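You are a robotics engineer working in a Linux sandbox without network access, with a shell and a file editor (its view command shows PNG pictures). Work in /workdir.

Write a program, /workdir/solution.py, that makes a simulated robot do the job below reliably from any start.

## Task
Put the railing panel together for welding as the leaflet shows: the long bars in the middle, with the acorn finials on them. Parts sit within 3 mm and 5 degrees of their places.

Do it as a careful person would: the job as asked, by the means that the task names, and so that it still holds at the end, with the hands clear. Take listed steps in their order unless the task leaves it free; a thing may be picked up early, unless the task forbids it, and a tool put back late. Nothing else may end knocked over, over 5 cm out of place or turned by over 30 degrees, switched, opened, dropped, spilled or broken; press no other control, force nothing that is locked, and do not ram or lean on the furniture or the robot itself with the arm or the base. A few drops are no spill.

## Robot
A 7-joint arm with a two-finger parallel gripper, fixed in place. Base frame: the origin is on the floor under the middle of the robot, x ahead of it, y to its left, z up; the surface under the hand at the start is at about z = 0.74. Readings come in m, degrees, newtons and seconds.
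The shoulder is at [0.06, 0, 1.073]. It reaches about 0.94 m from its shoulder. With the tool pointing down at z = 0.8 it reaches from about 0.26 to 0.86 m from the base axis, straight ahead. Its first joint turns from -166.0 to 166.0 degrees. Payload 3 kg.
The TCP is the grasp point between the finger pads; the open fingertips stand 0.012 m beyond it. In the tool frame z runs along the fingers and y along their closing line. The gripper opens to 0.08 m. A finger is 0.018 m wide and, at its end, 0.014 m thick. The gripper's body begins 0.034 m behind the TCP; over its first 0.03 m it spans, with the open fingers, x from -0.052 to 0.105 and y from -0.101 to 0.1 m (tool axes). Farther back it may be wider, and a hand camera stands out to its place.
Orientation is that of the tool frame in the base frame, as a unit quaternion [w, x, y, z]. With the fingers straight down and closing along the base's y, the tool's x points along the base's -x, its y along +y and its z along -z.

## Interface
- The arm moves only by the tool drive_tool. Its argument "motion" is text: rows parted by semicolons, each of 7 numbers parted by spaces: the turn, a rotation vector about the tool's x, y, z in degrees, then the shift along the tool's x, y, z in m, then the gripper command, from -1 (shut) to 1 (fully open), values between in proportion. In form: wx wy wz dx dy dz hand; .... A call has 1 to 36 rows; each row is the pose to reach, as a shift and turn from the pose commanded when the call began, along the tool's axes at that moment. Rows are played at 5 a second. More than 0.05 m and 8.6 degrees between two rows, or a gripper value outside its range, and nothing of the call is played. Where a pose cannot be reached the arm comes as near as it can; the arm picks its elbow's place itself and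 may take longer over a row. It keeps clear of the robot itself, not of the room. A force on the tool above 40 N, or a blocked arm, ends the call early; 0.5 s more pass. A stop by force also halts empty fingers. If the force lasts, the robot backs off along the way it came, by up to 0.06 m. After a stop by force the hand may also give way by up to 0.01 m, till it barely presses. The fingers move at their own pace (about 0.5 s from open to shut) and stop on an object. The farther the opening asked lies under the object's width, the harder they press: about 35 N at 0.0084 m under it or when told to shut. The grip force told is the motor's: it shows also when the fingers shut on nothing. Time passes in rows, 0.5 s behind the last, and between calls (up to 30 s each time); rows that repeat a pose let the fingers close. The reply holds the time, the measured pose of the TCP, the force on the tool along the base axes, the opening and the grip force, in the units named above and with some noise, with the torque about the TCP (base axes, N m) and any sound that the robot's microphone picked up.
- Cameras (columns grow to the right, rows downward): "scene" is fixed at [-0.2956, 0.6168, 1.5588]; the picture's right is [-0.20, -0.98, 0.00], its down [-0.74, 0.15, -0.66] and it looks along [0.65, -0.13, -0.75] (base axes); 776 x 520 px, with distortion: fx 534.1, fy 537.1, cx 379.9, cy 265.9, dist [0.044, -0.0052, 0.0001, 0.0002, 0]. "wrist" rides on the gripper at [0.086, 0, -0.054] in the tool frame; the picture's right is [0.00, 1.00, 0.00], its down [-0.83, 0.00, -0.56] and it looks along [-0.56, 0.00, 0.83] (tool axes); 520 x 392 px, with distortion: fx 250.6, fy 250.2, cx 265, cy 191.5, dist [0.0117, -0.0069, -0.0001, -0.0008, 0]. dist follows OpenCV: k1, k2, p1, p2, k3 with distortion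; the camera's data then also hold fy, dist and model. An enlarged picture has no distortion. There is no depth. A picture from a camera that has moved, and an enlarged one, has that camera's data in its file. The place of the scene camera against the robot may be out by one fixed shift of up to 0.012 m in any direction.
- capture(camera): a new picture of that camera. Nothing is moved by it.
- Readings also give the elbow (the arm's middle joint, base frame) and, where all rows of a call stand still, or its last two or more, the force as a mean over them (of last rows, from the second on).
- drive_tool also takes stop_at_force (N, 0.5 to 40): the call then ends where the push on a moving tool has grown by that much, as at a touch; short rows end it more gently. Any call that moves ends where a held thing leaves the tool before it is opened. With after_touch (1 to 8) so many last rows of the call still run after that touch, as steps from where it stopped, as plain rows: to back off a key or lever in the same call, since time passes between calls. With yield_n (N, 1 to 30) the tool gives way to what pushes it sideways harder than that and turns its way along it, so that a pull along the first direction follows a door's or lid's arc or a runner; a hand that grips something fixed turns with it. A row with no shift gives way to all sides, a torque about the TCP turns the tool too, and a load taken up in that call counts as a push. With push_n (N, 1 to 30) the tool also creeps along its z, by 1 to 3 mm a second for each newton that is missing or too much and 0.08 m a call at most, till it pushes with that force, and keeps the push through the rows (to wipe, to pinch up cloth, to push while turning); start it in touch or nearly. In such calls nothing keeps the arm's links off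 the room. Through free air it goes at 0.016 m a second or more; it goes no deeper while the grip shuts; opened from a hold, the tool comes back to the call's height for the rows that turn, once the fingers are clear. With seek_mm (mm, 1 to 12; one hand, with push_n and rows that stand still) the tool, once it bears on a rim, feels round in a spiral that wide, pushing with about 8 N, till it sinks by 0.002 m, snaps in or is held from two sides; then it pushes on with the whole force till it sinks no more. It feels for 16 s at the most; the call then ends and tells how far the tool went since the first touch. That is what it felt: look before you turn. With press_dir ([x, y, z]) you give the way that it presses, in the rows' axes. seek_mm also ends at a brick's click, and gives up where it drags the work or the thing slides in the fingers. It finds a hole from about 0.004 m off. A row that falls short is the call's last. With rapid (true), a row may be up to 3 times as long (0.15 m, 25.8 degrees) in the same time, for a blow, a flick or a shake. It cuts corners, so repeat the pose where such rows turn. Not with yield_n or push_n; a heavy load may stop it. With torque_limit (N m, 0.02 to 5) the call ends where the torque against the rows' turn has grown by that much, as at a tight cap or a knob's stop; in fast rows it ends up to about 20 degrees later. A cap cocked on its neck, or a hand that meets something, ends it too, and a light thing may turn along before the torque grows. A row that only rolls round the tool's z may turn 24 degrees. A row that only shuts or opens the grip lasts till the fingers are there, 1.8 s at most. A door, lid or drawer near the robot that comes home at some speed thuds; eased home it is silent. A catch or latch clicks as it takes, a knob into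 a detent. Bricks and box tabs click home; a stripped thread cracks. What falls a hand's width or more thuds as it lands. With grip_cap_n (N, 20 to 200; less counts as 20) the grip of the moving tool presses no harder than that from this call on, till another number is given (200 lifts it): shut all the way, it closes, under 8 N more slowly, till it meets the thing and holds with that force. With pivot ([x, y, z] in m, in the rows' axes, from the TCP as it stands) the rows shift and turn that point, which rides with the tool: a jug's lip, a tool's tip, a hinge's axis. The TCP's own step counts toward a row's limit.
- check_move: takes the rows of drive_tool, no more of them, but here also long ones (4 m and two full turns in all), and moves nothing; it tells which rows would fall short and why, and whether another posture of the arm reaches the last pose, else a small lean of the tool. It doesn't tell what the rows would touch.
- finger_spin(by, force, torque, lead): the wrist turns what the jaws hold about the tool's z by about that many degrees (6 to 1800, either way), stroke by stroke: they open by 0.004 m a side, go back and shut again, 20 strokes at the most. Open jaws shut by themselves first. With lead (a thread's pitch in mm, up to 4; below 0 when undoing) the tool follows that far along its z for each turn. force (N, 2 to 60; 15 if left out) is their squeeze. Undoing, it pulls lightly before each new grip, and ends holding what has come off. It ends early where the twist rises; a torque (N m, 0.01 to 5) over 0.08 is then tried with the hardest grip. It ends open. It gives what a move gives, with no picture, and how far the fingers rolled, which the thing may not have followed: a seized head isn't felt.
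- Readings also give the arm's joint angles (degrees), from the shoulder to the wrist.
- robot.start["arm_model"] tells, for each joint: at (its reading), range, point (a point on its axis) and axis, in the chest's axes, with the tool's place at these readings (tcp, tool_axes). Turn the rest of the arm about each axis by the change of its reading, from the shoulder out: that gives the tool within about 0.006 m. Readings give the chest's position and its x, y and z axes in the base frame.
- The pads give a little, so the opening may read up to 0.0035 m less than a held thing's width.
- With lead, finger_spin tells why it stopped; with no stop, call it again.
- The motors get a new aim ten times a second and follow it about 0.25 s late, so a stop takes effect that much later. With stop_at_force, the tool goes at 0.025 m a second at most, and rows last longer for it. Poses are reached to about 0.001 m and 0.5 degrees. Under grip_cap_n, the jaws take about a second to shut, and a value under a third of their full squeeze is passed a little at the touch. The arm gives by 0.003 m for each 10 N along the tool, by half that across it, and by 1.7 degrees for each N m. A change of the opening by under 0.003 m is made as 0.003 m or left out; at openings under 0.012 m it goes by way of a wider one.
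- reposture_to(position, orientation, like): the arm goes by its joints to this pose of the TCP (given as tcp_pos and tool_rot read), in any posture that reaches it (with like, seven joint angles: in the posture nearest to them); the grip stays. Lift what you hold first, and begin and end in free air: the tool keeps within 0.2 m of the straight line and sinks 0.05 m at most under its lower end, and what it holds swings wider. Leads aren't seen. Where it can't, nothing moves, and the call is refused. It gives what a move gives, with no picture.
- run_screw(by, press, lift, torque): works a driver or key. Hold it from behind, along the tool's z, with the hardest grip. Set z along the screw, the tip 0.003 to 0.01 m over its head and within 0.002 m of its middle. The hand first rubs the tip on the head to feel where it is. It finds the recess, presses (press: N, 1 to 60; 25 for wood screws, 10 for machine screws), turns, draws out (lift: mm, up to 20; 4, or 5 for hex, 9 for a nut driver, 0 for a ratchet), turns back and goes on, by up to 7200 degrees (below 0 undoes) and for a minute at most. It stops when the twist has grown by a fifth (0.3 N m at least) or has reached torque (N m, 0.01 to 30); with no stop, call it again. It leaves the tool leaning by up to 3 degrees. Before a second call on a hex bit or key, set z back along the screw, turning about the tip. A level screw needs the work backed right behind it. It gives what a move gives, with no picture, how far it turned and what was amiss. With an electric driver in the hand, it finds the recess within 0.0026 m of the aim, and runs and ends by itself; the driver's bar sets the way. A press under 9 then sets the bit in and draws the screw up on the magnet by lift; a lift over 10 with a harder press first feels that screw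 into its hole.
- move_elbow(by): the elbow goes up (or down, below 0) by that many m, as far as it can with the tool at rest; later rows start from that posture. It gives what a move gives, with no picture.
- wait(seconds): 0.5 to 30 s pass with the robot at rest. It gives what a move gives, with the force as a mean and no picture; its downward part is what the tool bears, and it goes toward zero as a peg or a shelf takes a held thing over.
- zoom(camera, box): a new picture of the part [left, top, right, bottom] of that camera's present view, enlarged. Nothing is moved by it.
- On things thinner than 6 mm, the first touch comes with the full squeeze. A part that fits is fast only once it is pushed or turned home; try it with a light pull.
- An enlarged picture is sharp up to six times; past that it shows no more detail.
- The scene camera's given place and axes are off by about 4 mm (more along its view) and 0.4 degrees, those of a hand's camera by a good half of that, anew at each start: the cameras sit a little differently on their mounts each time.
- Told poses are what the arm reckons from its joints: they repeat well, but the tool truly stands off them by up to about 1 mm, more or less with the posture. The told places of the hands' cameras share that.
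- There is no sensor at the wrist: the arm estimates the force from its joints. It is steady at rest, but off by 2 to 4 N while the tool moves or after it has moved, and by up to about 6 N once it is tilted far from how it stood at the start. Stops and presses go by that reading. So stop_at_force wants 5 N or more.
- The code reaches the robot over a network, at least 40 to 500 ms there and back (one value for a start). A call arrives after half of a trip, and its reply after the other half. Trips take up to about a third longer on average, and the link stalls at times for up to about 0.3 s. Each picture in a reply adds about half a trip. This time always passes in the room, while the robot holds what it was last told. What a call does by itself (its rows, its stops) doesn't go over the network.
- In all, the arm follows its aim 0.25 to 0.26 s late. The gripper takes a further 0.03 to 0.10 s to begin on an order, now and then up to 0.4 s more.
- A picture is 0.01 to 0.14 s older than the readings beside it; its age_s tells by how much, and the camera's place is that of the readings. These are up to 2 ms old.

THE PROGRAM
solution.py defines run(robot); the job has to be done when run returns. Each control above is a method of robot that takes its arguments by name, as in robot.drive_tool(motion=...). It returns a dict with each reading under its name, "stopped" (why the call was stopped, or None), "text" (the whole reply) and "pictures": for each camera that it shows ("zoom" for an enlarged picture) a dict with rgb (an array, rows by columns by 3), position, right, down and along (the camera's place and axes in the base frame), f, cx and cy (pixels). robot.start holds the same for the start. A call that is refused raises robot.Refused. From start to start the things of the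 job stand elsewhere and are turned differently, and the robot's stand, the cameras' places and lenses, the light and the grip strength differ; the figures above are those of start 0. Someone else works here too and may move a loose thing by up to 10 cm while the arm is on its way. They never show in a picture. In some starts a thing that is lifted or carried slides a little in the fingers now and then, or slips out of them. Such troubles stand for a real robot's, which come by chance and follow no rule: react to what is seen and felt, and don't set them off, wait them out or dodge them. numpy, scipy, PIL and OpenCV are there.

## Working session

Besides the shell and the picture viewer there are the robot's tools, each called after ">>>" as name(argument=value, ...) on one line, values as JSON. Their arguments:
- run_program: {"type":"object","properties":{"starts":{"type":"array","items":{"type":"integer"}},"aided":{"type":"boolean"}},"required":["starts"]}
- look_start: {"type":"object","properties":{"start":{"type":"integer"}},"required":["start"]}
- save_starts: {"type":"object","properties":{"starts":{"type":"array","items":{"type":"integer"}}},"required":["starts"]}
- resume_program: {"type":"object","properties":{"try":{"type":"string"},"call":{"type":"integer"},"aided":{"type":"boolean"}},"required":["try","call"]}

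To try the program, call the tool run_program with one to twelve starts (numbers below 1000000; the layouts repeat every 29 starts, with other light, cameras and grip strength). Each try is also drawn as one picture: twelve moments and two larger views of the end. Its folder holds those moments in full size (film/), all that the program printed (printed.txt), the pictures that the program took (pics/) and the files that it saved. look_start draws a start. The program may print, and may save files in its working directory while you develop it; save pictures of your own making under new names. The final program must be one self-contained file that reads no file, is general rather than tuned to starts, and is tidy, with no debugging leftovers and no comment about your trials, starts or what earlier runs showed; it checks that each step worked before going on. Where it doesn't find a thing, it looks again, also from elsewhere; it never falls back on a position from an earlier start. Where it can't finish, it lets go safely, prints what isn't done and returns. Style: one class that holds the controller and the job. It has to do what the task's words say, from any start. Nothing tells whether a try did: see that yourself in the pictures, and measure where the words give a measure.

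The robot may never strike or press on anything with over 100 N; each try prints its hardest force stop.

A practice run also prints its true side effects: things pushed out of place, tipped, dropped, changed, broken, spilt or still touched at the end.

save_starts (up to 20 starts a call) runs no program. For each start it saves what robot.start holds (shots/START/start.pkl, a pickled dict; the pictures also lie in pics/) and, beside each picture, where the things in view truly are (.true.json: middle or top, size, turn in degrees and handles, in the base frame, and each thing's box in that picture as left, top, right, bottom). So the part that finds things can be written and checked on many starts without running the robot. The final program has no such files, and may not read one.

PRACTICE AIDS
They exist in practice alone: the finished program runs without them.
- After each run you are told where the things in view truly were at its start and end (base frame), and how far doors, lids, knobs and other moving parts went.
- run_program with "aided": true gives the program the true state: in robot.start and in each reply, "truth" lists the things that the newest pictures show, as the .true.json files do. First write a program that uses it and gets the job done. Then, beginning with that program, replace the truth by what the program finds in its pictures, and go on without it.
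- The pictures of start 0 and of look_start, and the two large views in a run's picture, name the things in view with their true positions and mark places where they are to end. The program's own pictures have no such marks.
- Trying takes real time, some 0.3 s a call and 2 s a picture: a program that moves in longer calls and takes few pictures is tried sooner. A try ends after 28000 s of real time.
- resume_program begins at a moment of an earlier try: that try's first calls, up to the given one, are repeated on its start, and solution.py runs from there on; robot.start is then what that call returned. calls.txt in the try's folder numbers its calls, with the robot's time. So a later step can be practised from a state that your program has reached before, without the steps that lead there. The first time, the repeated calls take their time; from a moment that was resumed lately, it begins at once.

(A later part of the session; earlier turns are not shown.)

```bash
cd /workdir && cat src/plan.py
```

```text
def slot(kind, x, foot, guides=(), fall=0.0, care=400):
    """A place in the panel: along the base, and the height of the part's underside.

    With it go the bars that guide the part, how far it may slide down them by itself, and what each metre of that costs."""
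    axes = ON_EDGE if kind == "ring" else np.eye(3)
    centre = np.array([x, 0, foot + np.abs(axes[2]) @ SHAPES[kind].half])
    return Record(kind=kind, centre=centre, axes=axes, guides=guides, fall=fall, care=care,
                  entry=max((BAR_TOPS[k] for k in guides), default=BASE_TOP) - foot)


BASE_TOP, BAR_FOOT = 0.036, 0.008
BARS = ["short bar", "long bar", "long bar", "short bar"]
BAR_TOPS = [BAR_FOOT + 2 * SHAPES[kind].half[2] for kind in BARS]
OVER_BASE = loose_shape([box([-0.13, -0.018, BASE_TOP], [0.13, 0.018, 0.25])])
SLOTS = [*(slot(BARS[k], HOLES[k], BAR_FOOT) for k in (1, 2, 0, 3)),
         *(slot("sleeve", HOLES[k], BASE_TOP, [k], 0.066, 150) for k in (1, 2, 0, 3)),
         slot("rail", 0, 0.061, range(4), 0.076, 250),
         *(slot("ring", HOLES[k] + PITCH / 2, 0.076, [k, k + 1], 0.018) for k in (1, 0, 2)),
         slot("rail", 0, 0.124, range(4), 0.022),
         *(slot("ball finial", HOLES[k], BAR_TOPS[k] - 0.015, [k]) for k in (0, 3)),
         *(slot("acorn finial", HOLES[k], BAR_TOPS[k] - 0.015, [k]) for k in (1, 2))]


def hold(p, axes, width, cost):
    """A way to hold a part: the tool's pose in the part's axes."""
    return Record(p=np.array(p, float), axes=axes, width=width, cost=cost)


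def leaning_holds(heights, width, leans, backs, cost=0.0):
    """Holds across a part's axis: (height on the axis, cost) pairs, leans of the tool, and distances kept short of the axis."""
    return [hold(UP * z - back * pointing(0, lean)[:, 2], pointing(0, lean), width, cost + extra + abs(lean) / 15 + back / 0.005)
            for (z, extra), lean, back in itertools.product(heights, leans, backs)]


def face_hold(height, width, cost, along=0.0, lean=0):
    """A hold by the faces of a part that stands on its edge, at a height over its middle."""
    return hold([along, height, 0], ON_EDGE.T @ pointing(0, lean), width, cost)


def least_height(axes, opening):
    """How far over the table the TCP must stay for the hand to clear it."""
    return max(0.0025 - lowest(np.zeros(3), axes, finger_boxes(opening, opening)), 0.003 - lowest(np.zeros(3), axes, PALM))


def lying_holds(kind, station, width):
    """Holds for a round part on its side, with the hand low and leaning: across it at a station on its axis, or by its ends."""
    rest, holds = lying(kind, 0), []
    for heading, at, span in ((0, station, width), (180, station, width), (90, 0, 2 * rest.shape.half[2])):
        for pitch in (0, 25, -25, 40, 50, 55):
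            axes = pointing(heading, pitch)
            p = at * rest.axes[:, 2] * [1, 1, 0] + (least_height(axes, span) + 0.0005 - rest.p[2]) * (UP - level(heading) / 3)
            holds.append(hold(p @ rest.axes, rest.axes.T @ axes, span, 8 + abs(pitch) / 20))
    return holds


LEANS = (0, 15, -15, 30, -30, 45, -45, -60, 90)
HOLDS = {
    "long bar": leaning_holds([(0.076, 0)], 0.016, LEANS[:-1], (0, 0.013)) + leaning_holds([(0, 0)], 0.016, [90], [0.007]),
    "short bar": leaning_holds([(0.062, 0)], 0.016, LEANS[:-1], (0, 0.013)) + leaning_holds([(0, 0)], 0.016, [90], [0.007]),
    "sleeve": leaning_holds([(0.004, 0)], 0.025, (*LEANS, 54), (0, 0.003, 0.007)) + lying_holds("sleeve", 0, 0.025)
              + leaning_holds([(0.0, 3)], 0.025, [40], [0.01]) + leaning_holds([(-0.006, 4)], 0.025, [35], [0.015]),
    "ball finial": leaning_holds([(-0.0055, 0), (-0.012, 0.1)], 0.024, LEANS, (0, 0.003, 0.007)) + lying_holds("ball finial", -0.012, 0.024),
    "acorn finial": leaning_holds([(-0.0065, 0), (-0.013, 0.1)], 0.024, LEANS, (0, 0.003, 0.007)) + lying_holds("acorn finial", -0.013, 0.024),
    "rail": [hold([x, 0, z], pointing(0, lean), 0.03, abs(lean) / 10 + abs(x) / 0.01 + extra)
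             for x, lean in [*itertools.product((0, -0.033, 0.033), (0, 15, -15)), (0, 30), (0, -30)]
             for z, extra in ((0.0072, 0), (0.01, 2.5))]
            + [face_hold(0.017, 0.015, abs(lean) / 10 + abs(x) / 0.01, x, lean) for x in (0, -0.033, 0.033) for lean in (0, 20, -20)],
    "ring": [*(face_hold(height, 0.02, cost + 50 * abs(x), x) for height, cost in ((0.021, 0), (0.0265, 4), (0.03, 7)) for x in (0, -0.013, 0.013)),
             hold([-0.003, 0, 0.013], pointing(0, 57), 0.048, 5),
             *leaning_holds([(0, 0)], 0.048, (0, 30, 45, 60, 90, -60, -45, -30), [0.008], 1)],
}
# Degrees about the vertical and about the tool's x that the closing fingers make good, with their costs.
SKEWS = ((0, 0, 0), (0, 7, 5), (0, -7, 5), (18, 0, 6.5), (-18, 0, 6.5), (0, 13, 7.5), (0, -13, 7.5))
# Margins that the hand keeps from other things, with their costs.
MARGINS = ((0.012, 0.0), (0.006, 1.0), (0.003, 2.5), (0.0015, 4.0))
# How much wider than a part the fingers open for it, as a rule and in a tight spot.
GAPE, TIGHT_GAPE = 0.016, 0.007


def alike(body):
    """All the attitudes in which a part is the same as in its own."""
    step = {"rail": 180, "ring": 5}.get(body.kind, 15)
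    ends = [np.eye(3)] if "finial" in body.kind else [np.eye(3), np.diag([1.0, -1.0, -1.0])]
    return [body.axes @ turn(UP * np.radians(a)) @ end for a in range(0, 360, step) for end in ends]


def strain(p, axes):
    """How awkward a tool pose is for the arm; infinite if it is out of reach."""
    if axes[2, 2] > -0.45 or abs(axes[2, 1]) > 0.62:
        return np.inf
    arm, tilt = posture(p, axes), angle_between(axes[:, 2], -UP)
    spin = max(abs(arm.spin), abs(wrap(attitude(axes)[0] - bearing(p) - 225)))
    if not (0.27 < arm.stretch < LONGEST_STRETCH and spin < 156 and 5 < arm.bend < 135 and arm.twist < 100 and radius_of(arm.wrist) > 0.19):
        return np.inf
    unsteady = arm.bend < 14 and arm.stretch < 0.7
    return (max(arm.stretch - 0.69, 0) / 0.015 + max(arm.stretch - 0.709, 0) / 0.003 + max(spin - 110, 0) / 60
            + max(30 - arm.bend, 0) / 10 + 10 * unsteady + arm.twist / 90 + tilt / 25 + (tilt / 35) ** 2 + 10 * abs(axes[2, 1]))


def rise_needed(p, axes, openings, margin, points, floor):
    """How far the hand and arm must rise from a pose to keep a margin from the points and to clear the table."""
    fingers, palm = finger_boxes(*openings, margin), grown(PALM, margin)
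    frames = [(p, axes, np.vstack([fingers, palm])), *arm_frames(p, axes, margin + 0.004)]
    return max(-headroom(frames, points), floor + least_height(axes, openings[1]) - p[2])


def clear_of(part, p, axes, opening, margin=0.002):
    """Whether the hand can go straight up from a part without touching it."""
    return headroom([(p, axes, np.vstack([finger_boxes(opening, opening), grown(PALM, margin)]))], tops([part])) >= 0


def cheapest(options, judge, limit):
    """The best of (cost, option) pairs below a limit, where judging one gives (further cost, result)."""
    best = (limit, None)
    for cost, option in sorted(options, key=lambda pair: pair[0]):
        if cost >= best[0]:
            break
        extra, result = judge(option, best[0] - cost)
        if cost + extra < best[0]:
            best = (cost + extra, result)
    return best if best[1] else (np.inf, None)


def jammed(part, p, yaw, points):
    """Whether a long part would meet something if the closing fingers swung it about a point."""
    if not yaw or not is_long(part):
        return False
    spin, walls = turn(UP * np.radians(yaw)), np.minimum(points, [np.inf, np.inf, part.p[2]])
    return distance(moved(part, p + spin @ (part.p - p), spin @ part.axes), walls).min(initial=1) < 0


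def plan_pick(part, grip, points, floor, limit):
    """The best tool pose and opening with which to take a part with a hold."""
    upright = part.shape.solids[0].round and abs(part.axes[2, 2]) > 0.9
    skews = [(yaw, turn(UP * np.radians(yaw)), turn([np.radians(roll), 0, 0]), cost) for yaw, roll, cost in SKEWS[:1 if upright else None]]
    poses = [(cost, part.p + axes @ grip.p, spin @ axes @ grip.axes @ roll, yaw) for axes in alike(part) if abs((axes @ grip.axes)[2, 1]) < 0.15
             for yaw, spin, roll, cost in skews if cost < limit]

    def judge(option, _):
        p, axes, yaw = option
        for gape, (margin, cost) in zip((GAPE, GAPE, GAPE, TIGHT_GAPE), MARGINS):
            opening = grip.width + gape
            if rise_needed(p, axes, (opening, opening), margin, points, floor) <= 0:
                if clear_of(part, p, axes, opening):
                    return cost * GAPE / gape + 20 * jammed(part, p, yaw, points), (p, axes, opening)
                break
        return np.inf, None

    return cheapest([(cost + strain(p, axes), (p, axes, yaw)) for cost, p, axes, yaw in poses], judge, limit)


def plan_release(goal, grip, points, floor, limit, now=None, inertia=0.0):
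    """The best tool pose at which a held part is at its goal, with the height at which to let go.

    If the part is in the hand already, `now` are the tool's axes and `inertia` is the cost of each degree of turn from them."""
    poses = [(goal.body.p + axes @ grip.p, axes @ grip.axes) for axes in alike(goal.body)]
    openings = (grip.width, grip.width + GAPE)

    def judge(pose, _):
        best = (np.inf, None)
        if posture(pose[0] + goal.lift * UP, pose[1]).stretch > LONGEST_STRETCH:
            return best
        for margin, cost in reversed(MARGINS):
            rise = max(rise_needed(*pose, openings, margin, points, floor), 0)
            if rise > goal.fall + 1e-6:
                break
            if cost + rise * goal.care < best[0]:
                best = (cost + rise * goal.care, Record(p=pose[0], axes=pose[1], margin=margin, rise=rise))
        return best if best[1] and clear_of(goal.body, *pose, openings[1], 0.002 if now is None else -0.005) else (np.inf, None)

    return cheapest([(strain(p, axes) + (0 if now is None else inertia * turn_between(now, axes)), (p, axes))
                     for p, axes in poses if abs(axes[2, 1]) < 0.07 or goal.body.kind == "rail"], judge, limit)


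def plan_move(parts, goal, bodies, floor):
    """The best way to take one of some like parts, from among all the bodies, and bring it to a goal; with its cost."""
    def around(p, without):
        return tops([body for body in neighbours(p, bodies, 0.4) if body is not without])

    near_goal, near_parts = around(goal.body.p, parts[0] if len(parts) == 1 else None), [around(part.p, part) for part in parts]

    def judge(grip, limit):
        release_cost, release = plan_release(goal, grip, near_goal, floor, limit)
        best = (np.inf, None)
        for part, points in zip(parts, near_parts) if release else ():
            cost, pick = plan_pick(part, grip, points, floor, min(limit, best[0]) - release_cost)
            if pick:
                best = (cost + release_cost, Record(part=part, grip=grip, pick=pick, release=release))
        return best

    return cheapest([(grip.cost, grip) for grip in HOLDS[parts[0].kind]], judge, 60)


def is_long(body):
    return body.shape.half.max() > 0.05


def centre_line(body):
    return body.p + np.outer(np.linspace(-1, 1, 7), long_axis(body) * body.shape.half.max())


def comfort(body, points, base, table):
    """The least free room around a part on the table, and how well it lies there for the hand."""
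    line = centre_line(body)
    rooms = np.minimum(np.linalg.norm(points[:, :2] - line[:, None, :2], axis=2).min(axis=1), table_inset(table, line))
    ease = np.minimum(rooms, 0.09).mean() + 0.5 * min(distance(base, body.p), 0.2) - max(abs(radius_of(body.p) - 0.57) - 0.15, 0)
    if is_long(body):
        ease -= 2 * max(radius_of(body.p) - 0.1 * abs(long_axis(body) @ level(bearing(body.p))) - 0.73, 0)
    return rooms.min(), ease


def slid(part, p, axes, shift, yaw):
    """A pose that goes along with a part which is shifted and turned about its middle."""
    spin = turn(UP * np.radians(yaw))
    return part.p + shift + spin @ (p - part.p), spin @ axes


def slides(part, others, base, table):
    """Shifts and turns of a part on the table, each with the free shares of it that make the part lie better, and their gains."""
    points, along = tops(neighbours(part.p, others, 0.5)), heading_of(long_axis(part))
    present, walls = comfort(part, points, base, table)[1], points * [1, 1, 0] + part.p[2] * UP
    least_inset = min(table_inset(table, centre_line(part)).min() - 0.006, 0.03)
    least_gap = min(distance(part, walls).min() - 0.002, 0.003)
    ways = [level(along + way) for way in np.arange(0, 360, 22.5)]
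    turning = itertools.product([np.zeros(3), *(0.1 * way for way in ways[::2])], (50, -50) if is_long(part) else ())
    for shift, yaw in [*((0.2 * way, 0) for way in ways), *turning]:
        gains = {0.0: 0.005}
        for t in np.linspace(0.1, 1, 10):
            body = moved(part, *slid(part, part.p, part.axes, t * shift, t * yaw))
            if clashes(body, others) or distance(body, walls).min() < least_gap or table_inset(table, centre_line(body)).min() < least_inset:
                break
            gain = comfort(body, points, base, table)[1] - present - t * (0.15 * np.linalg.norm(shift) + abs(yaw) / 2000)
            if gain > max(gains.values()):
                gains[t] = gain
        if len(gains) > 1:
            yield shift, yaw, list(gains.items())[1:]


def touch(p, axes, opening, squeeze=None, run_up=0.0, dip=0.0, worth=0.0):
    """A way to take hold for a push: the pose and opening to come down with, and what follows there."""
    return Record(p=p, axes=axes, opening=opening, squeeze=opening if squeeze is None else squeeze, run_up=run_up, dip=dip, worth=worth)


def fingertips(axes, opening):
    """The corners of the fingertips, from the TCP."""
    return finger_boxes(opening, opening)[::len(FINGER), CORNERS, range(3)].reshape(-1, 3) @ axes.T


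def shoves(part, own, way, base, floor):
    """Ways to set the fingertips behind a part, to push it along a heading."""
    ahead = level(way)
    slant = abs(ahead @ long_axis(part))
    if is_long(part) and 0.2 < slant < 0.95:
        return
    broadside = is_long(part) and slant < 0.5
    rear = part.p + ahead * ((own - part.p) @ ahead).min()
    headings = np.append(way + np.arange(0, 360, 90), heading_of(base.axes[:, 1]) + np.array([0, 180]))
    for heading, pitch in itertools.product(headings, (0, 15, -15, 26, -26, 33, -33, 42, 52)):
        axes, opening = pointing(heading, pitch), 0.05 * (broadside and abs(ahead @ level(heading)) > 0.99)
        tips = fingertips(axes, opening)
        p = rear - ahead * ((tips @ ahead).max() + 0.008)
        yield touch(np.append(p[:2], floor + 0.003 - tips[:, 2].min()), axes, opening, run_up=0.008)


def hooks(part):
    """Ways to dip the corners of the fingertips into two holes of a rail that lies flat, to draw it over the table."""
    if part.kind != "rail" or abs(part.axes[2, 2]) < 0.99:
        return
    opening = PITCH - FINGER[0, 1, 1]
    for station, about, pitch in itertools.product((0, -PITCH, PITCH), (90, 270), (20, 26, 31, 36)):
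        for axes in (pointing(heading_of(long_axis(part)) + about, way * pitch) for way in (1, -1)):
            tips = fingertips(axes, opening)
            corner = tips[tips[:, 2] < tips[:, 2].min() + 1e-6].mean(axis=0)
            yield touch(part.p + station * long_axis(part) + 0.011 * UP - corner, axes, opening, dip=0.007)


def drags(part, own):
    """Ways to take a long part between the fingertips, anywhere along it, to draw it over the table."""
    along = long_axis(part)
    if not is_long(part) or abs(along[2]) > 0.3:
        return
    opening = np.ptp(own @ level(heading_of(along) + 90)) + TIGHT_GAPE
    for station, about, pitch, depth in itertools.product(np.linspace(-0.9, 0.9, 7), (0, 180), (0, 25, -25), (0.004, 0.001)):
        axes = pointing(heading_of(along) + about, pitch)
        p = part.p + along * station * part.shape.half.max() - UP * (depth + lowest(np.zeros(3), axes, FINGER))
        yield touch(p, axes, opening, squeeze=0.0, worth=0.01 + depth - 0.005 * abs(station))


def plan_push(part, others, base, table):
    """The best way to slide a part over the table to where it lies better."""
    points, own, pushes = tops(neighbours(part.p, others, 0.5)), tops([part]), []
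    grasps = [*drags(part, own), *hooks(part)]
    for shift, yaw, gains in slides(part, others, base, table):
        for start in [*grasps, *(() if yaw else shoves(part, own, heading_of(shift), base, table.z))]:
            worst = strain(start.p, start.axes)
            for t, gain in gains if worst < np.inf else ():
                push = Record(**vars(start), shift=t * shift + start.run_up * unit(shift), yaw=t * yaw)
                worst = max(worst, strain(*slid(part, push.p, push.axes, push.shift, push.yaw)))
                pushes.append((worst - 200 * (gain + push.worth), push))

    def judge(push, _):
        push.path = [slid(part, push.p, push.axes, t * push.shift, t * push.yaw) for t in np.linspace(0.125, 1, 8)]
        stations = [((push.p, push.axes), np.vstack([points, own])), *((pose, points) for pose in push.path)]
        free = all(rise_needed(*pose, (push.opening,) * 2, 0.002, near, table.z) <= 0 for pose, near in stations)
        return (0, push) if free else (np.inf, None)

    return cheapest(pushes, judge, 40)[1]
```

```bash
cd /workdir && sed -n 1,340p src/main.py
```

```text
class Setback(Exception):
    """A step did not work, and the table has to be looked over before the next attempt."""


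class PanelBuilder:
    """Drives the arm and builds the railing panel."""

    TABLE_HEIGHT = 0.74
    SMALL_PARTS = ("sleeve", "ring", "ball finial", "acorn finial")
    # Where successive attempts at a place aim: mm along and across the panel.
    AIMS = ((0, 0), (0, 0), (0, 1.2), (0, -1.2), (1.2, 0), (-1.2, 0))

    def __init__(self, robot):
        self.robot = robot
        self.read(robot.start)
        self.aim, self.opening = (self.p, self.axes), 0.08
        camera = robot.start["pictures"]["wrist"]
        self.lens = Record(eye=(camera["position"] - self.p) @ self.axes, f=camera["f"], centre=np.array([camera["cx"], camera["cy"]]),
                           axes=self.axes.T @ np.column_stack([camera[name] for name in ("right", "down", "along")]),
                           size=np.array(camera["rgb"].shape[1::-1]))
        self.mount, self.floor = np.zeros(6), self.TABLE_HEIGHT
        self.table = self.base = self.load = None
        self.fixtures, self.loose, self.placed = [], [], []
        self.surveys = self.setbacks = 0
        self.mishap = self.p

    # Moving

    def read(self, reply):
        w, x, y, z = reply["tool_rot"]
        self.p, self.axes = np.array(reply["tcp_pos"]), Rotation.from_quat([x, y, z, w]).as_matrix()
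        self.width, self.elbow, self.joints = reply["width"], np.array(reply["elbow"]), reply["joint angles"]

    def play(self, poses, step=0.04, **options):
        """Goes through poses in steps of at most the given length; false if a force ended that early."""
        rows, (p, axes) = [], self.aim
        for next_p, next_axes in poses:
            rotation = turn_vector(axes.T @ next_axes)
            count = int(max(np.linalg.norm(next_p - p) / step, turn_between(axes, next_axes) / 8.2)) + 1
            rows += [(p + (next_p - p) * t, axes @ turn(rotation * t)) for t in np.arange(1, count + 1) / count]
            p, axes = next_p, next_axes
        while rows:
            p, axes = self.aim
            count = 1
            while count < min(len(rows), 36) and turn_between(axes, rows[count][1]) < 165:
                count += 1
            batch, rows = rows[:count], rows[count:]
            numbers = [[*np.degrees(turn_vector(axes.T @ a)), *((q - p) @ axes), self.opening / 0.04 - 1] for q, a in batch]
            reply = self.robot.drive_tool(motion="; ".join(" ".join(f"{n:.5f}" for n in row) for row in numbers), **options)
            self.read(reply)
            astray = np.linalg.norm(self.p - batch[-1][0]) > 0.012 or turn_between(self.axes, batch[-1][1]) > 4
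            self.aim = (self.p, self.axes) if reply["stopped"] or astray else batch[-1]
            if self.load and (self.width < 0.008 or "left the tool" in str(reply["stopped"])):
                kind, self.load, self.mishap = self.load.kind, None, self.p
                raise Setback(f"the {kind} slipped out of the fingers")
            if reply["stopped"] or astray:
                return False
        return True

    def go(self, *poses, step=0.04):
        """Goes through poses in free air and comes to rest at the last, where the reckoned aim is trued by the readings."""
        poses = [(within_reach(p, axes, LONGEST_STRETCH + 0.001), axes) for p, axes in poses]
        if not self.play([*poses, poses[-1]], step):
            raise Setback("the arm was stopped on its way")
        p, axes = self.aim
        self.aim = (p + 0.25 * (self.p - p), turn(0.25 * turn_vector(self.axes @ axes.T)) @ axes)

    def feel(self, p, axes, force):
        """Creeps straight down to a pose from over it; false if it met something before."""
        if self.play([(np.append(p[:2], self.aim[0][2] - 0.001), axes), (p, axes)], 0.005, stop_at_force=force):
            return True
        self.aim = (np.append(p[:2], self.p[2]), axes)
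        return False

    def rise(self, height):
        self.go((self.aim[0] + height * UP, self.aim[1]), step=0.012)

    def set_opening(self, opening):
        self.opening = min(opening, 0.08)
        self.play([self.aim])

    def safe_height(self, p, axes, points):
        """The least height at which the arm, and what it holds, pass well over everything at a place."""
        margin, widest = 0.02, max(self.width, self.opening)
        frames = [(p, axes, np.vstack([finger_boxes(-2 * margin, widest + 2 * margin, margin) + [[0], [1]] * UP * 0.012, grown(PALM, margin)]))]
        if self.load:
            half = self.load.shape.half
            frames.append((p + axes @ self.load.p, axes @ self.load.axes, grown(np.array([[-half, half]]), margin)))
        over_table = self.floor + 0.035 - min(lowest(*frame) for frame in frames)
        return p[2] + max(over_table, -headroom(frames + arm_frames(p, axes, margin), points))

    def fly(self, p, axes):
        """Rises, swings round the robot over all that is in the way, and ends at a pose or as far above it as is safe."""
        ends = [self.aim, (p, axes)]
        places = np.array([[bearing(q), radius_of(q)] for q, _ in ends])
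        attitudes = np.array([attitude(a) for _, a in ends])
        attitudes[:, 0] = places[:, 0] + 225 + wrap(attitudes[:, 0] - places[:, 0] - 225)
        if abs(attitudes[1, 0] - attitudes[0, 0]) > 40:
            attitudes = np.array([attitudes[0], attitudes[0] * [1, 0, 0], attitudes[1] * [1, 0, 0], attitudes[1]])
        turned = np.append(0, np.cumsum(np.linalg.norm(np.diff(attitudes, axis=0), axis=1) + 1e-3))
        length = np.hypot(np.radians(places[1, 0] - places[0, 0]) * places[:, 1].max(), places[1, 1] - places[0, 1])
        points, route, needs = tops(self.obstacles()), [], []
        for t in np.linspace(0, 1, int(max(length / 0.03, turned[-1] / 7.5)) + 2):
            lean = pointing(*(np.interp(t * turned[-1], turned, column) for column in attitudes.T))
            q = polar(*(places[0] + t * (places[1] - places[0])), self.aim[0][2] + t * (p[2] - self.aim[0][2]))
            if 0 < t < 1:
                q = within_reach(np.append(q[:2], min(self.aim[0][2], p[2])) if self.load else q, lean)
            route.append((q, lean))
            needs.append(max(self.safe_height(q, lean, points), q[2]))
        needs = ndimage.maximum_filter1d(needs, 3)
        heights = np.minimum(np.maximum.accumulate(needs), np.maximum.accumulate(needs[::-1])[::-1])
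        self.go(*[(np.append(q[:2], z), lean) for (q, lean), z in zip(route[:1] + route, [heights[0], *heights])])
        if self.elbow[2] < posture(self.p, self.axes).elbow[2] - 0.02:
            self.read(self.robot.move_elbow(by=0.2))

    def travel(self, p, axes):
        """Flies over a pose whose way down is known to be free, and sinks to it."""
        self.fly(p, axes)
        if self.p[2] > p[2] + 0.003:
            self.go((p, axes), step=0.025)

    def withdraw(self):
        """Goes to a place high over the table."""
        self.fly(polar(bearing(self.p), 0.54, self.floor + 0.34), pointing(bearing(self.p) + 225))

    def unwind(self):
        """Brings the first and third joints back to their middle once they have drifted far against each other."""
        if abs(self.joints[2]) > 55:
            self.withdraw()
            x, y, z, w = Rotation.from_matrix(self.axes).as_quat()
            like = [bearing(self.p), self.joints[1] * np.cos(np.radians(self.joints[2])), 0.0, *self.joints[3:]]
            with contextlib.suppress(self.robot.Refused):
                self.read(self.robot.reposture_to(position=self.p.tolist(), orientation=[w, x, y, z], like=like))
                self.aim = (self.p, self.axes)

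    # What is known

    def seat(self, place):
        """The part as it sits at a place in the panel."""
        return thing(place.kind, self.base.p + self.base.axes @ place.centre, self.base.axes @ place.axes)

    def panel(self):
        return [self.base, *map(self.seat, self.placed)] if self.base else []

    def obstacles(self, without=None):
        return self.fixtures + self.panel() + [part for part in self.loose if part is not without]

    def held(self):
        """A list of the held part, where it is now; empty if there is none."""
        return [moved(self.load, self.p + self.axes @ self.load.p, self.axes @ self.load.axes)] if self.load else []

    def open_places(self):
        """The places that are still to be filled, in the leaflet's order."""
        return [place for place in SLOTS if not any(place is other for other in self.placed)]

    def missing(self, kind):
        """How many parts of a kind are neither in the panel, nor in the hand, nor known to lie about."""
        return sum(place.kind == kind for place in SLOTS) - sum(body.kind == kind for body in self.placed + self.loose + self.held())

    def missing_bars(self):
        return [kind for kind in ("long bar", "short bar") if self.missing(kind) > 0]

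    # Seeing

    def look(self, target=None, radius=0.0):
        """A wrist picture: the whole view, or enlarged to a radius around a target."""
        size = self.lens.size
        centre, half = size / 2, size / 2
        if target is not None:
            pixel, depth = project(self.lens, (target - self.p) @ self.axes)
            half = half * np.clip(radius * self.lens.f / depth / half[1], 1 / 6, 1)
            centre = np.clip(pixel, half, size - half)
        reply = self.robot.zoom(camera="wrist", box=[int(round(n)) for n in (*(centre - half), *(centre + half))])
        return wrist_view(reply["pictures"]["zoom"], self.mount, self.p, self.axes, self.width, self.held())

    def sweep(self):
        """Pictures of the whole table from above, taken from other places each time."""
        radius, offset = ((0.58, 0), (0.66, 11), (0.6, -6), (0.7, 5))[self.surveys % 4]
        self.surveys += 1
        first, views = bearing(self.base.p if self.base else self.p) + offset, []
        for way, rows in ((-1, slice(0, 50)), (1, slice(60, 170))):
            for angle in first + 22 * way * np.arange(way > 0, 6):
                if abs(angle) > 120:
                    break
                self.unwind()
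                self.fly(polar(angle, radius, self.floor + 0.33), pointing(angle + 270, 22))
                views.append(self.look())
                if (blueness(views[-1])[rows] > 0.3).mean() < 0.2:
                    break
        return views

    def examine(self, p, radius=0.07, across=None):
        """Two enlarged pictures of a place from above; from the two sides of a block, if one is given."""
        heading = bearing(p) + 270
        if across:
            heading = bearing(p) + 245 + wrap(heading_of(across.axes[:, 1]) - bearing(p) - 245, 180)
        axes, views = pointing(heading, 22), []
        for ahead, aside in ((0.01, 0.03), (-0.13, -0.03)):
            q = p + ahead * level(heading) + aside * (-1) ** self.surveys * level(heading + 90)
            self.fly(within_reach(polar(bearing(q), max(radius_of(q), 0.36), max(self.floor + 0.22, p[2] + 0.14)), axes), axes)
            views.append(self.look(p, radius))
        return views

    def find_base(self, views):
        """Finds the table, the leaflet and the base."""
        self.table = find_table(views, self.floor)
        self.fixtures = find_leaflet(views, self.table) + [body for body in self.fixtures if body.shape.tone == "wood"]
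        if self.base and self.refit_base(best_views(views, self.base.p)):
            return
        found = find_block("base", views, self.table, self.fixtures)
        if not found:
            raise Setback("the base is not to be seen")
        self.base = found[0]

    def refit_base(self, views, search=True):
        """Measures the base again where it was, and searches near there if need be; false if it is not found."""
        start = moved(self.base, np.append(self.base.p[:2], self.floor))
        base, share = fit(start, views, self.panel()[1:], [(d, 0.001) for d in FLAT] + [(UP, 0.0007)], [(UP, 0.12)], 0.005)
        if share < 0.6 and search:
            base, share = best_of([(base, share + 0.05), settle(start, views, self.panel()[1:], 0.008)])[0]
        if share > 0.5:
            self.base = base
        return share > 0.5

    def calibrate(self):
        """Finds how the wrist camera sits on its mount from pictures of the base in several attitudes."""
        views, middle = [], self.base.p + BASE_TOP * UP
        for heading, pitch in ((270, 30), (330, 0), (255, 0), (180, 0), (105, 0), (105, 30)):
            self.fly(middle + 0.21 * UP, pointing(bearing(middle) + heading, pitch))
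            views.append(self.look(middle, 0.12))
        mount, base, share = calibrate(moved(self.base, np.append(self.base.p[:2], self.floor)), views)
        if share < 0.55:
            raise Setback("the base does not look the same from all sides")
        self.mount, self.base, self.floor = mount, base, base.p[2]

    def find_bars(self, rack):
        """Notes the bars that stand in a rack."""
        others = [part for part in self.loose if not ("bar" in part.kind and part.axes[2, 2] > 0.9 and distance(rack, part.p) < 0.07)]
        self.loose = others + rack_bars(rack, "long bar")
        views = self.examine(rack.p + 0.14 * UP, 0.1, rack)
        self.loose = others
        self.loose += bars_in(rack, views, self.table, self.obstacles())

    def find_lying(self, kind, views):
        """Notes a rail or a bar that lies on the table, flat or propped on something; false if there is none."""
        rest, known = steady_rests(kind, self.floor)[0], self.obstacles()
        body, match, _ = spot_block(rest, views, self.table, known)
        if match < 0.3:
            return False
        close = self.examine(body.p, 0.17) + best_views(views, body.p, 2)
        clear = [telling(view, self.table, known) for view in close]
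        flat = moved(body, np.append(body.p[:2], rest.p[2]))

        def rated(part, share, doubt=0.0):
            return part, share + overlap(part, close, self.table, clear) - doubt

        guesses = [body, rolled(flat, 90)] if kind == "rail" else [body]
        part, merit = best_of(rated(*refind(guess, close, known, 0.012)) for guess in guesses)[0]
        if merit < 1.52:
            propped = find_propped(flat, close, known, (0, 0.012, 0.025, 0.04, 0.06, 0.08))
            part, merit = best_of([(part, merit), rated(*propped, 0.1)])[0]
        if found := merit + match > 1.6:
            self.loose.append(part)
        return found

    def study(self, p):
        """Looks closely at a place and notes the parts that are there; returns the pictures."""
        views = self.examine(p)
        for seed in places_near(p, 0.05, strange_places(views, self.table, self.obstacles())) + [p] * bool(self.missing_bars()):
            if not taken(seed, self.obstacles()):
                part, merit = identify(seed, views, self.table, self.obstacles(), [*self.SMALL_PARTS, *self.missing_bars()])
                if merit > 0.52:
                    self.loose.append(part)
        return views

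    def find_small_things(self, places):
        """Studies places in turn; what is seen there but is no part is noted as something to keep away from."""
        studies = []
        while places := [p for p in places if not taken(p, self.obstacles())]:
            nearest = min(places, key=lambda p: np.linalg.norm(p - self.p))
            studies.append((nearest, self.study(nearest)))
            places = [p for p in places if np.linalg.norm(p - nearest) > 0.025]
        for p, views in studies:
            seeds = places_near(p, 0.05, strange_places(views, self.table, self.obstacles()))
            self.fixtures += [thing("unknown", seed) for seed in seeds]

    def search_ledges(self, kind):
        """Looks for a small part on top of the panel, the rack and the tray, around where the last part was lost."""
        known = [body for body in self.obstacles() if body.kind != "unknown"]
        seeds = sorted((p for p in ledges(known) if not taken(p, known)), key=lambda p: np.linalg.norm((p - self.mishap)[:2]))[:150]
        while seeds:
            middle, views = seeds[0], self.examine(seeds[0])
            part, merit = best_of(identify(p, views, self.table, known, [kind]) for p in seeds if np.linalg.norm(p - middle) < 0.05)[0]
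            if merit > 0.58:
                self.fixtures = [body for body in self.fixtures if body.kind != "unknown" or distance(body, part.p) > 0.05]
                self.loose.append(part)
                return
            seeds = [p for p in seeds if np.linalg.norm(p - middle) >= 0.05]

    def find_large_things(self, views):
        """Notes the tray, the rack, the bars and the rails, and keeps the parts that have stayed where they were."""
        before, self.loose = self.loose, []
        for kind in ("tray", "rack"):
            others = [body for body in self.fixtures if body.kind != kind]
            if found := find_block(kind, views, self.table, others + self.panel()):
                self.fixtures = others + found
        self.loose = [part for part in before if still_there(part, views, self.table, self.obstacles() + before)]
        for rack in [body for body in self.fixtures if body.kind == "rack"]:
            if self.missing_bars():
                self.find_bars(rack)
        for kind in ("rail", "long bar", "short bar"):
            while self.missing(kind) > 0 and self.find_lying(kind, views):
                pass

    def check_panel(self):
        """Looks whether the part that was under way has got to its place, and whether the rings and finials are still at theirs."""
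        for place in self.open_places()[:1]:
            if self.missing(place.kind) > 0 and self.misfit(place)[0] < 3:
                self.placed.append(place)
        for place in [place for place in self.placed if self.missing(place.kind) < 0]:
            if self.misfit(place)[0] > 3:
                self.placed = [other for other in self.placed if other is not place]

    def survey(self):
        """Looks over the whole table and notes where everything is."""
        views = self.sweep()
        self.find_base(views)
        if not self.mount.any():
            self.calibrate()
            for view in views:
                mount_view(view, self.mount)
                view.fields.pop("table")
            self.find_base(views)
        earlier = [part.p for part in self.loose if part.kind in self.SMALL_PARTS]
        self.find_large_things(views)
        self.find_small_things(strange_places(views, self.table, self.obstacles()) + earlier)
        if self.missing_bars():
            self.find_small_things(strange_places(views, self.table, self.obstacles(), height=0.13))
```

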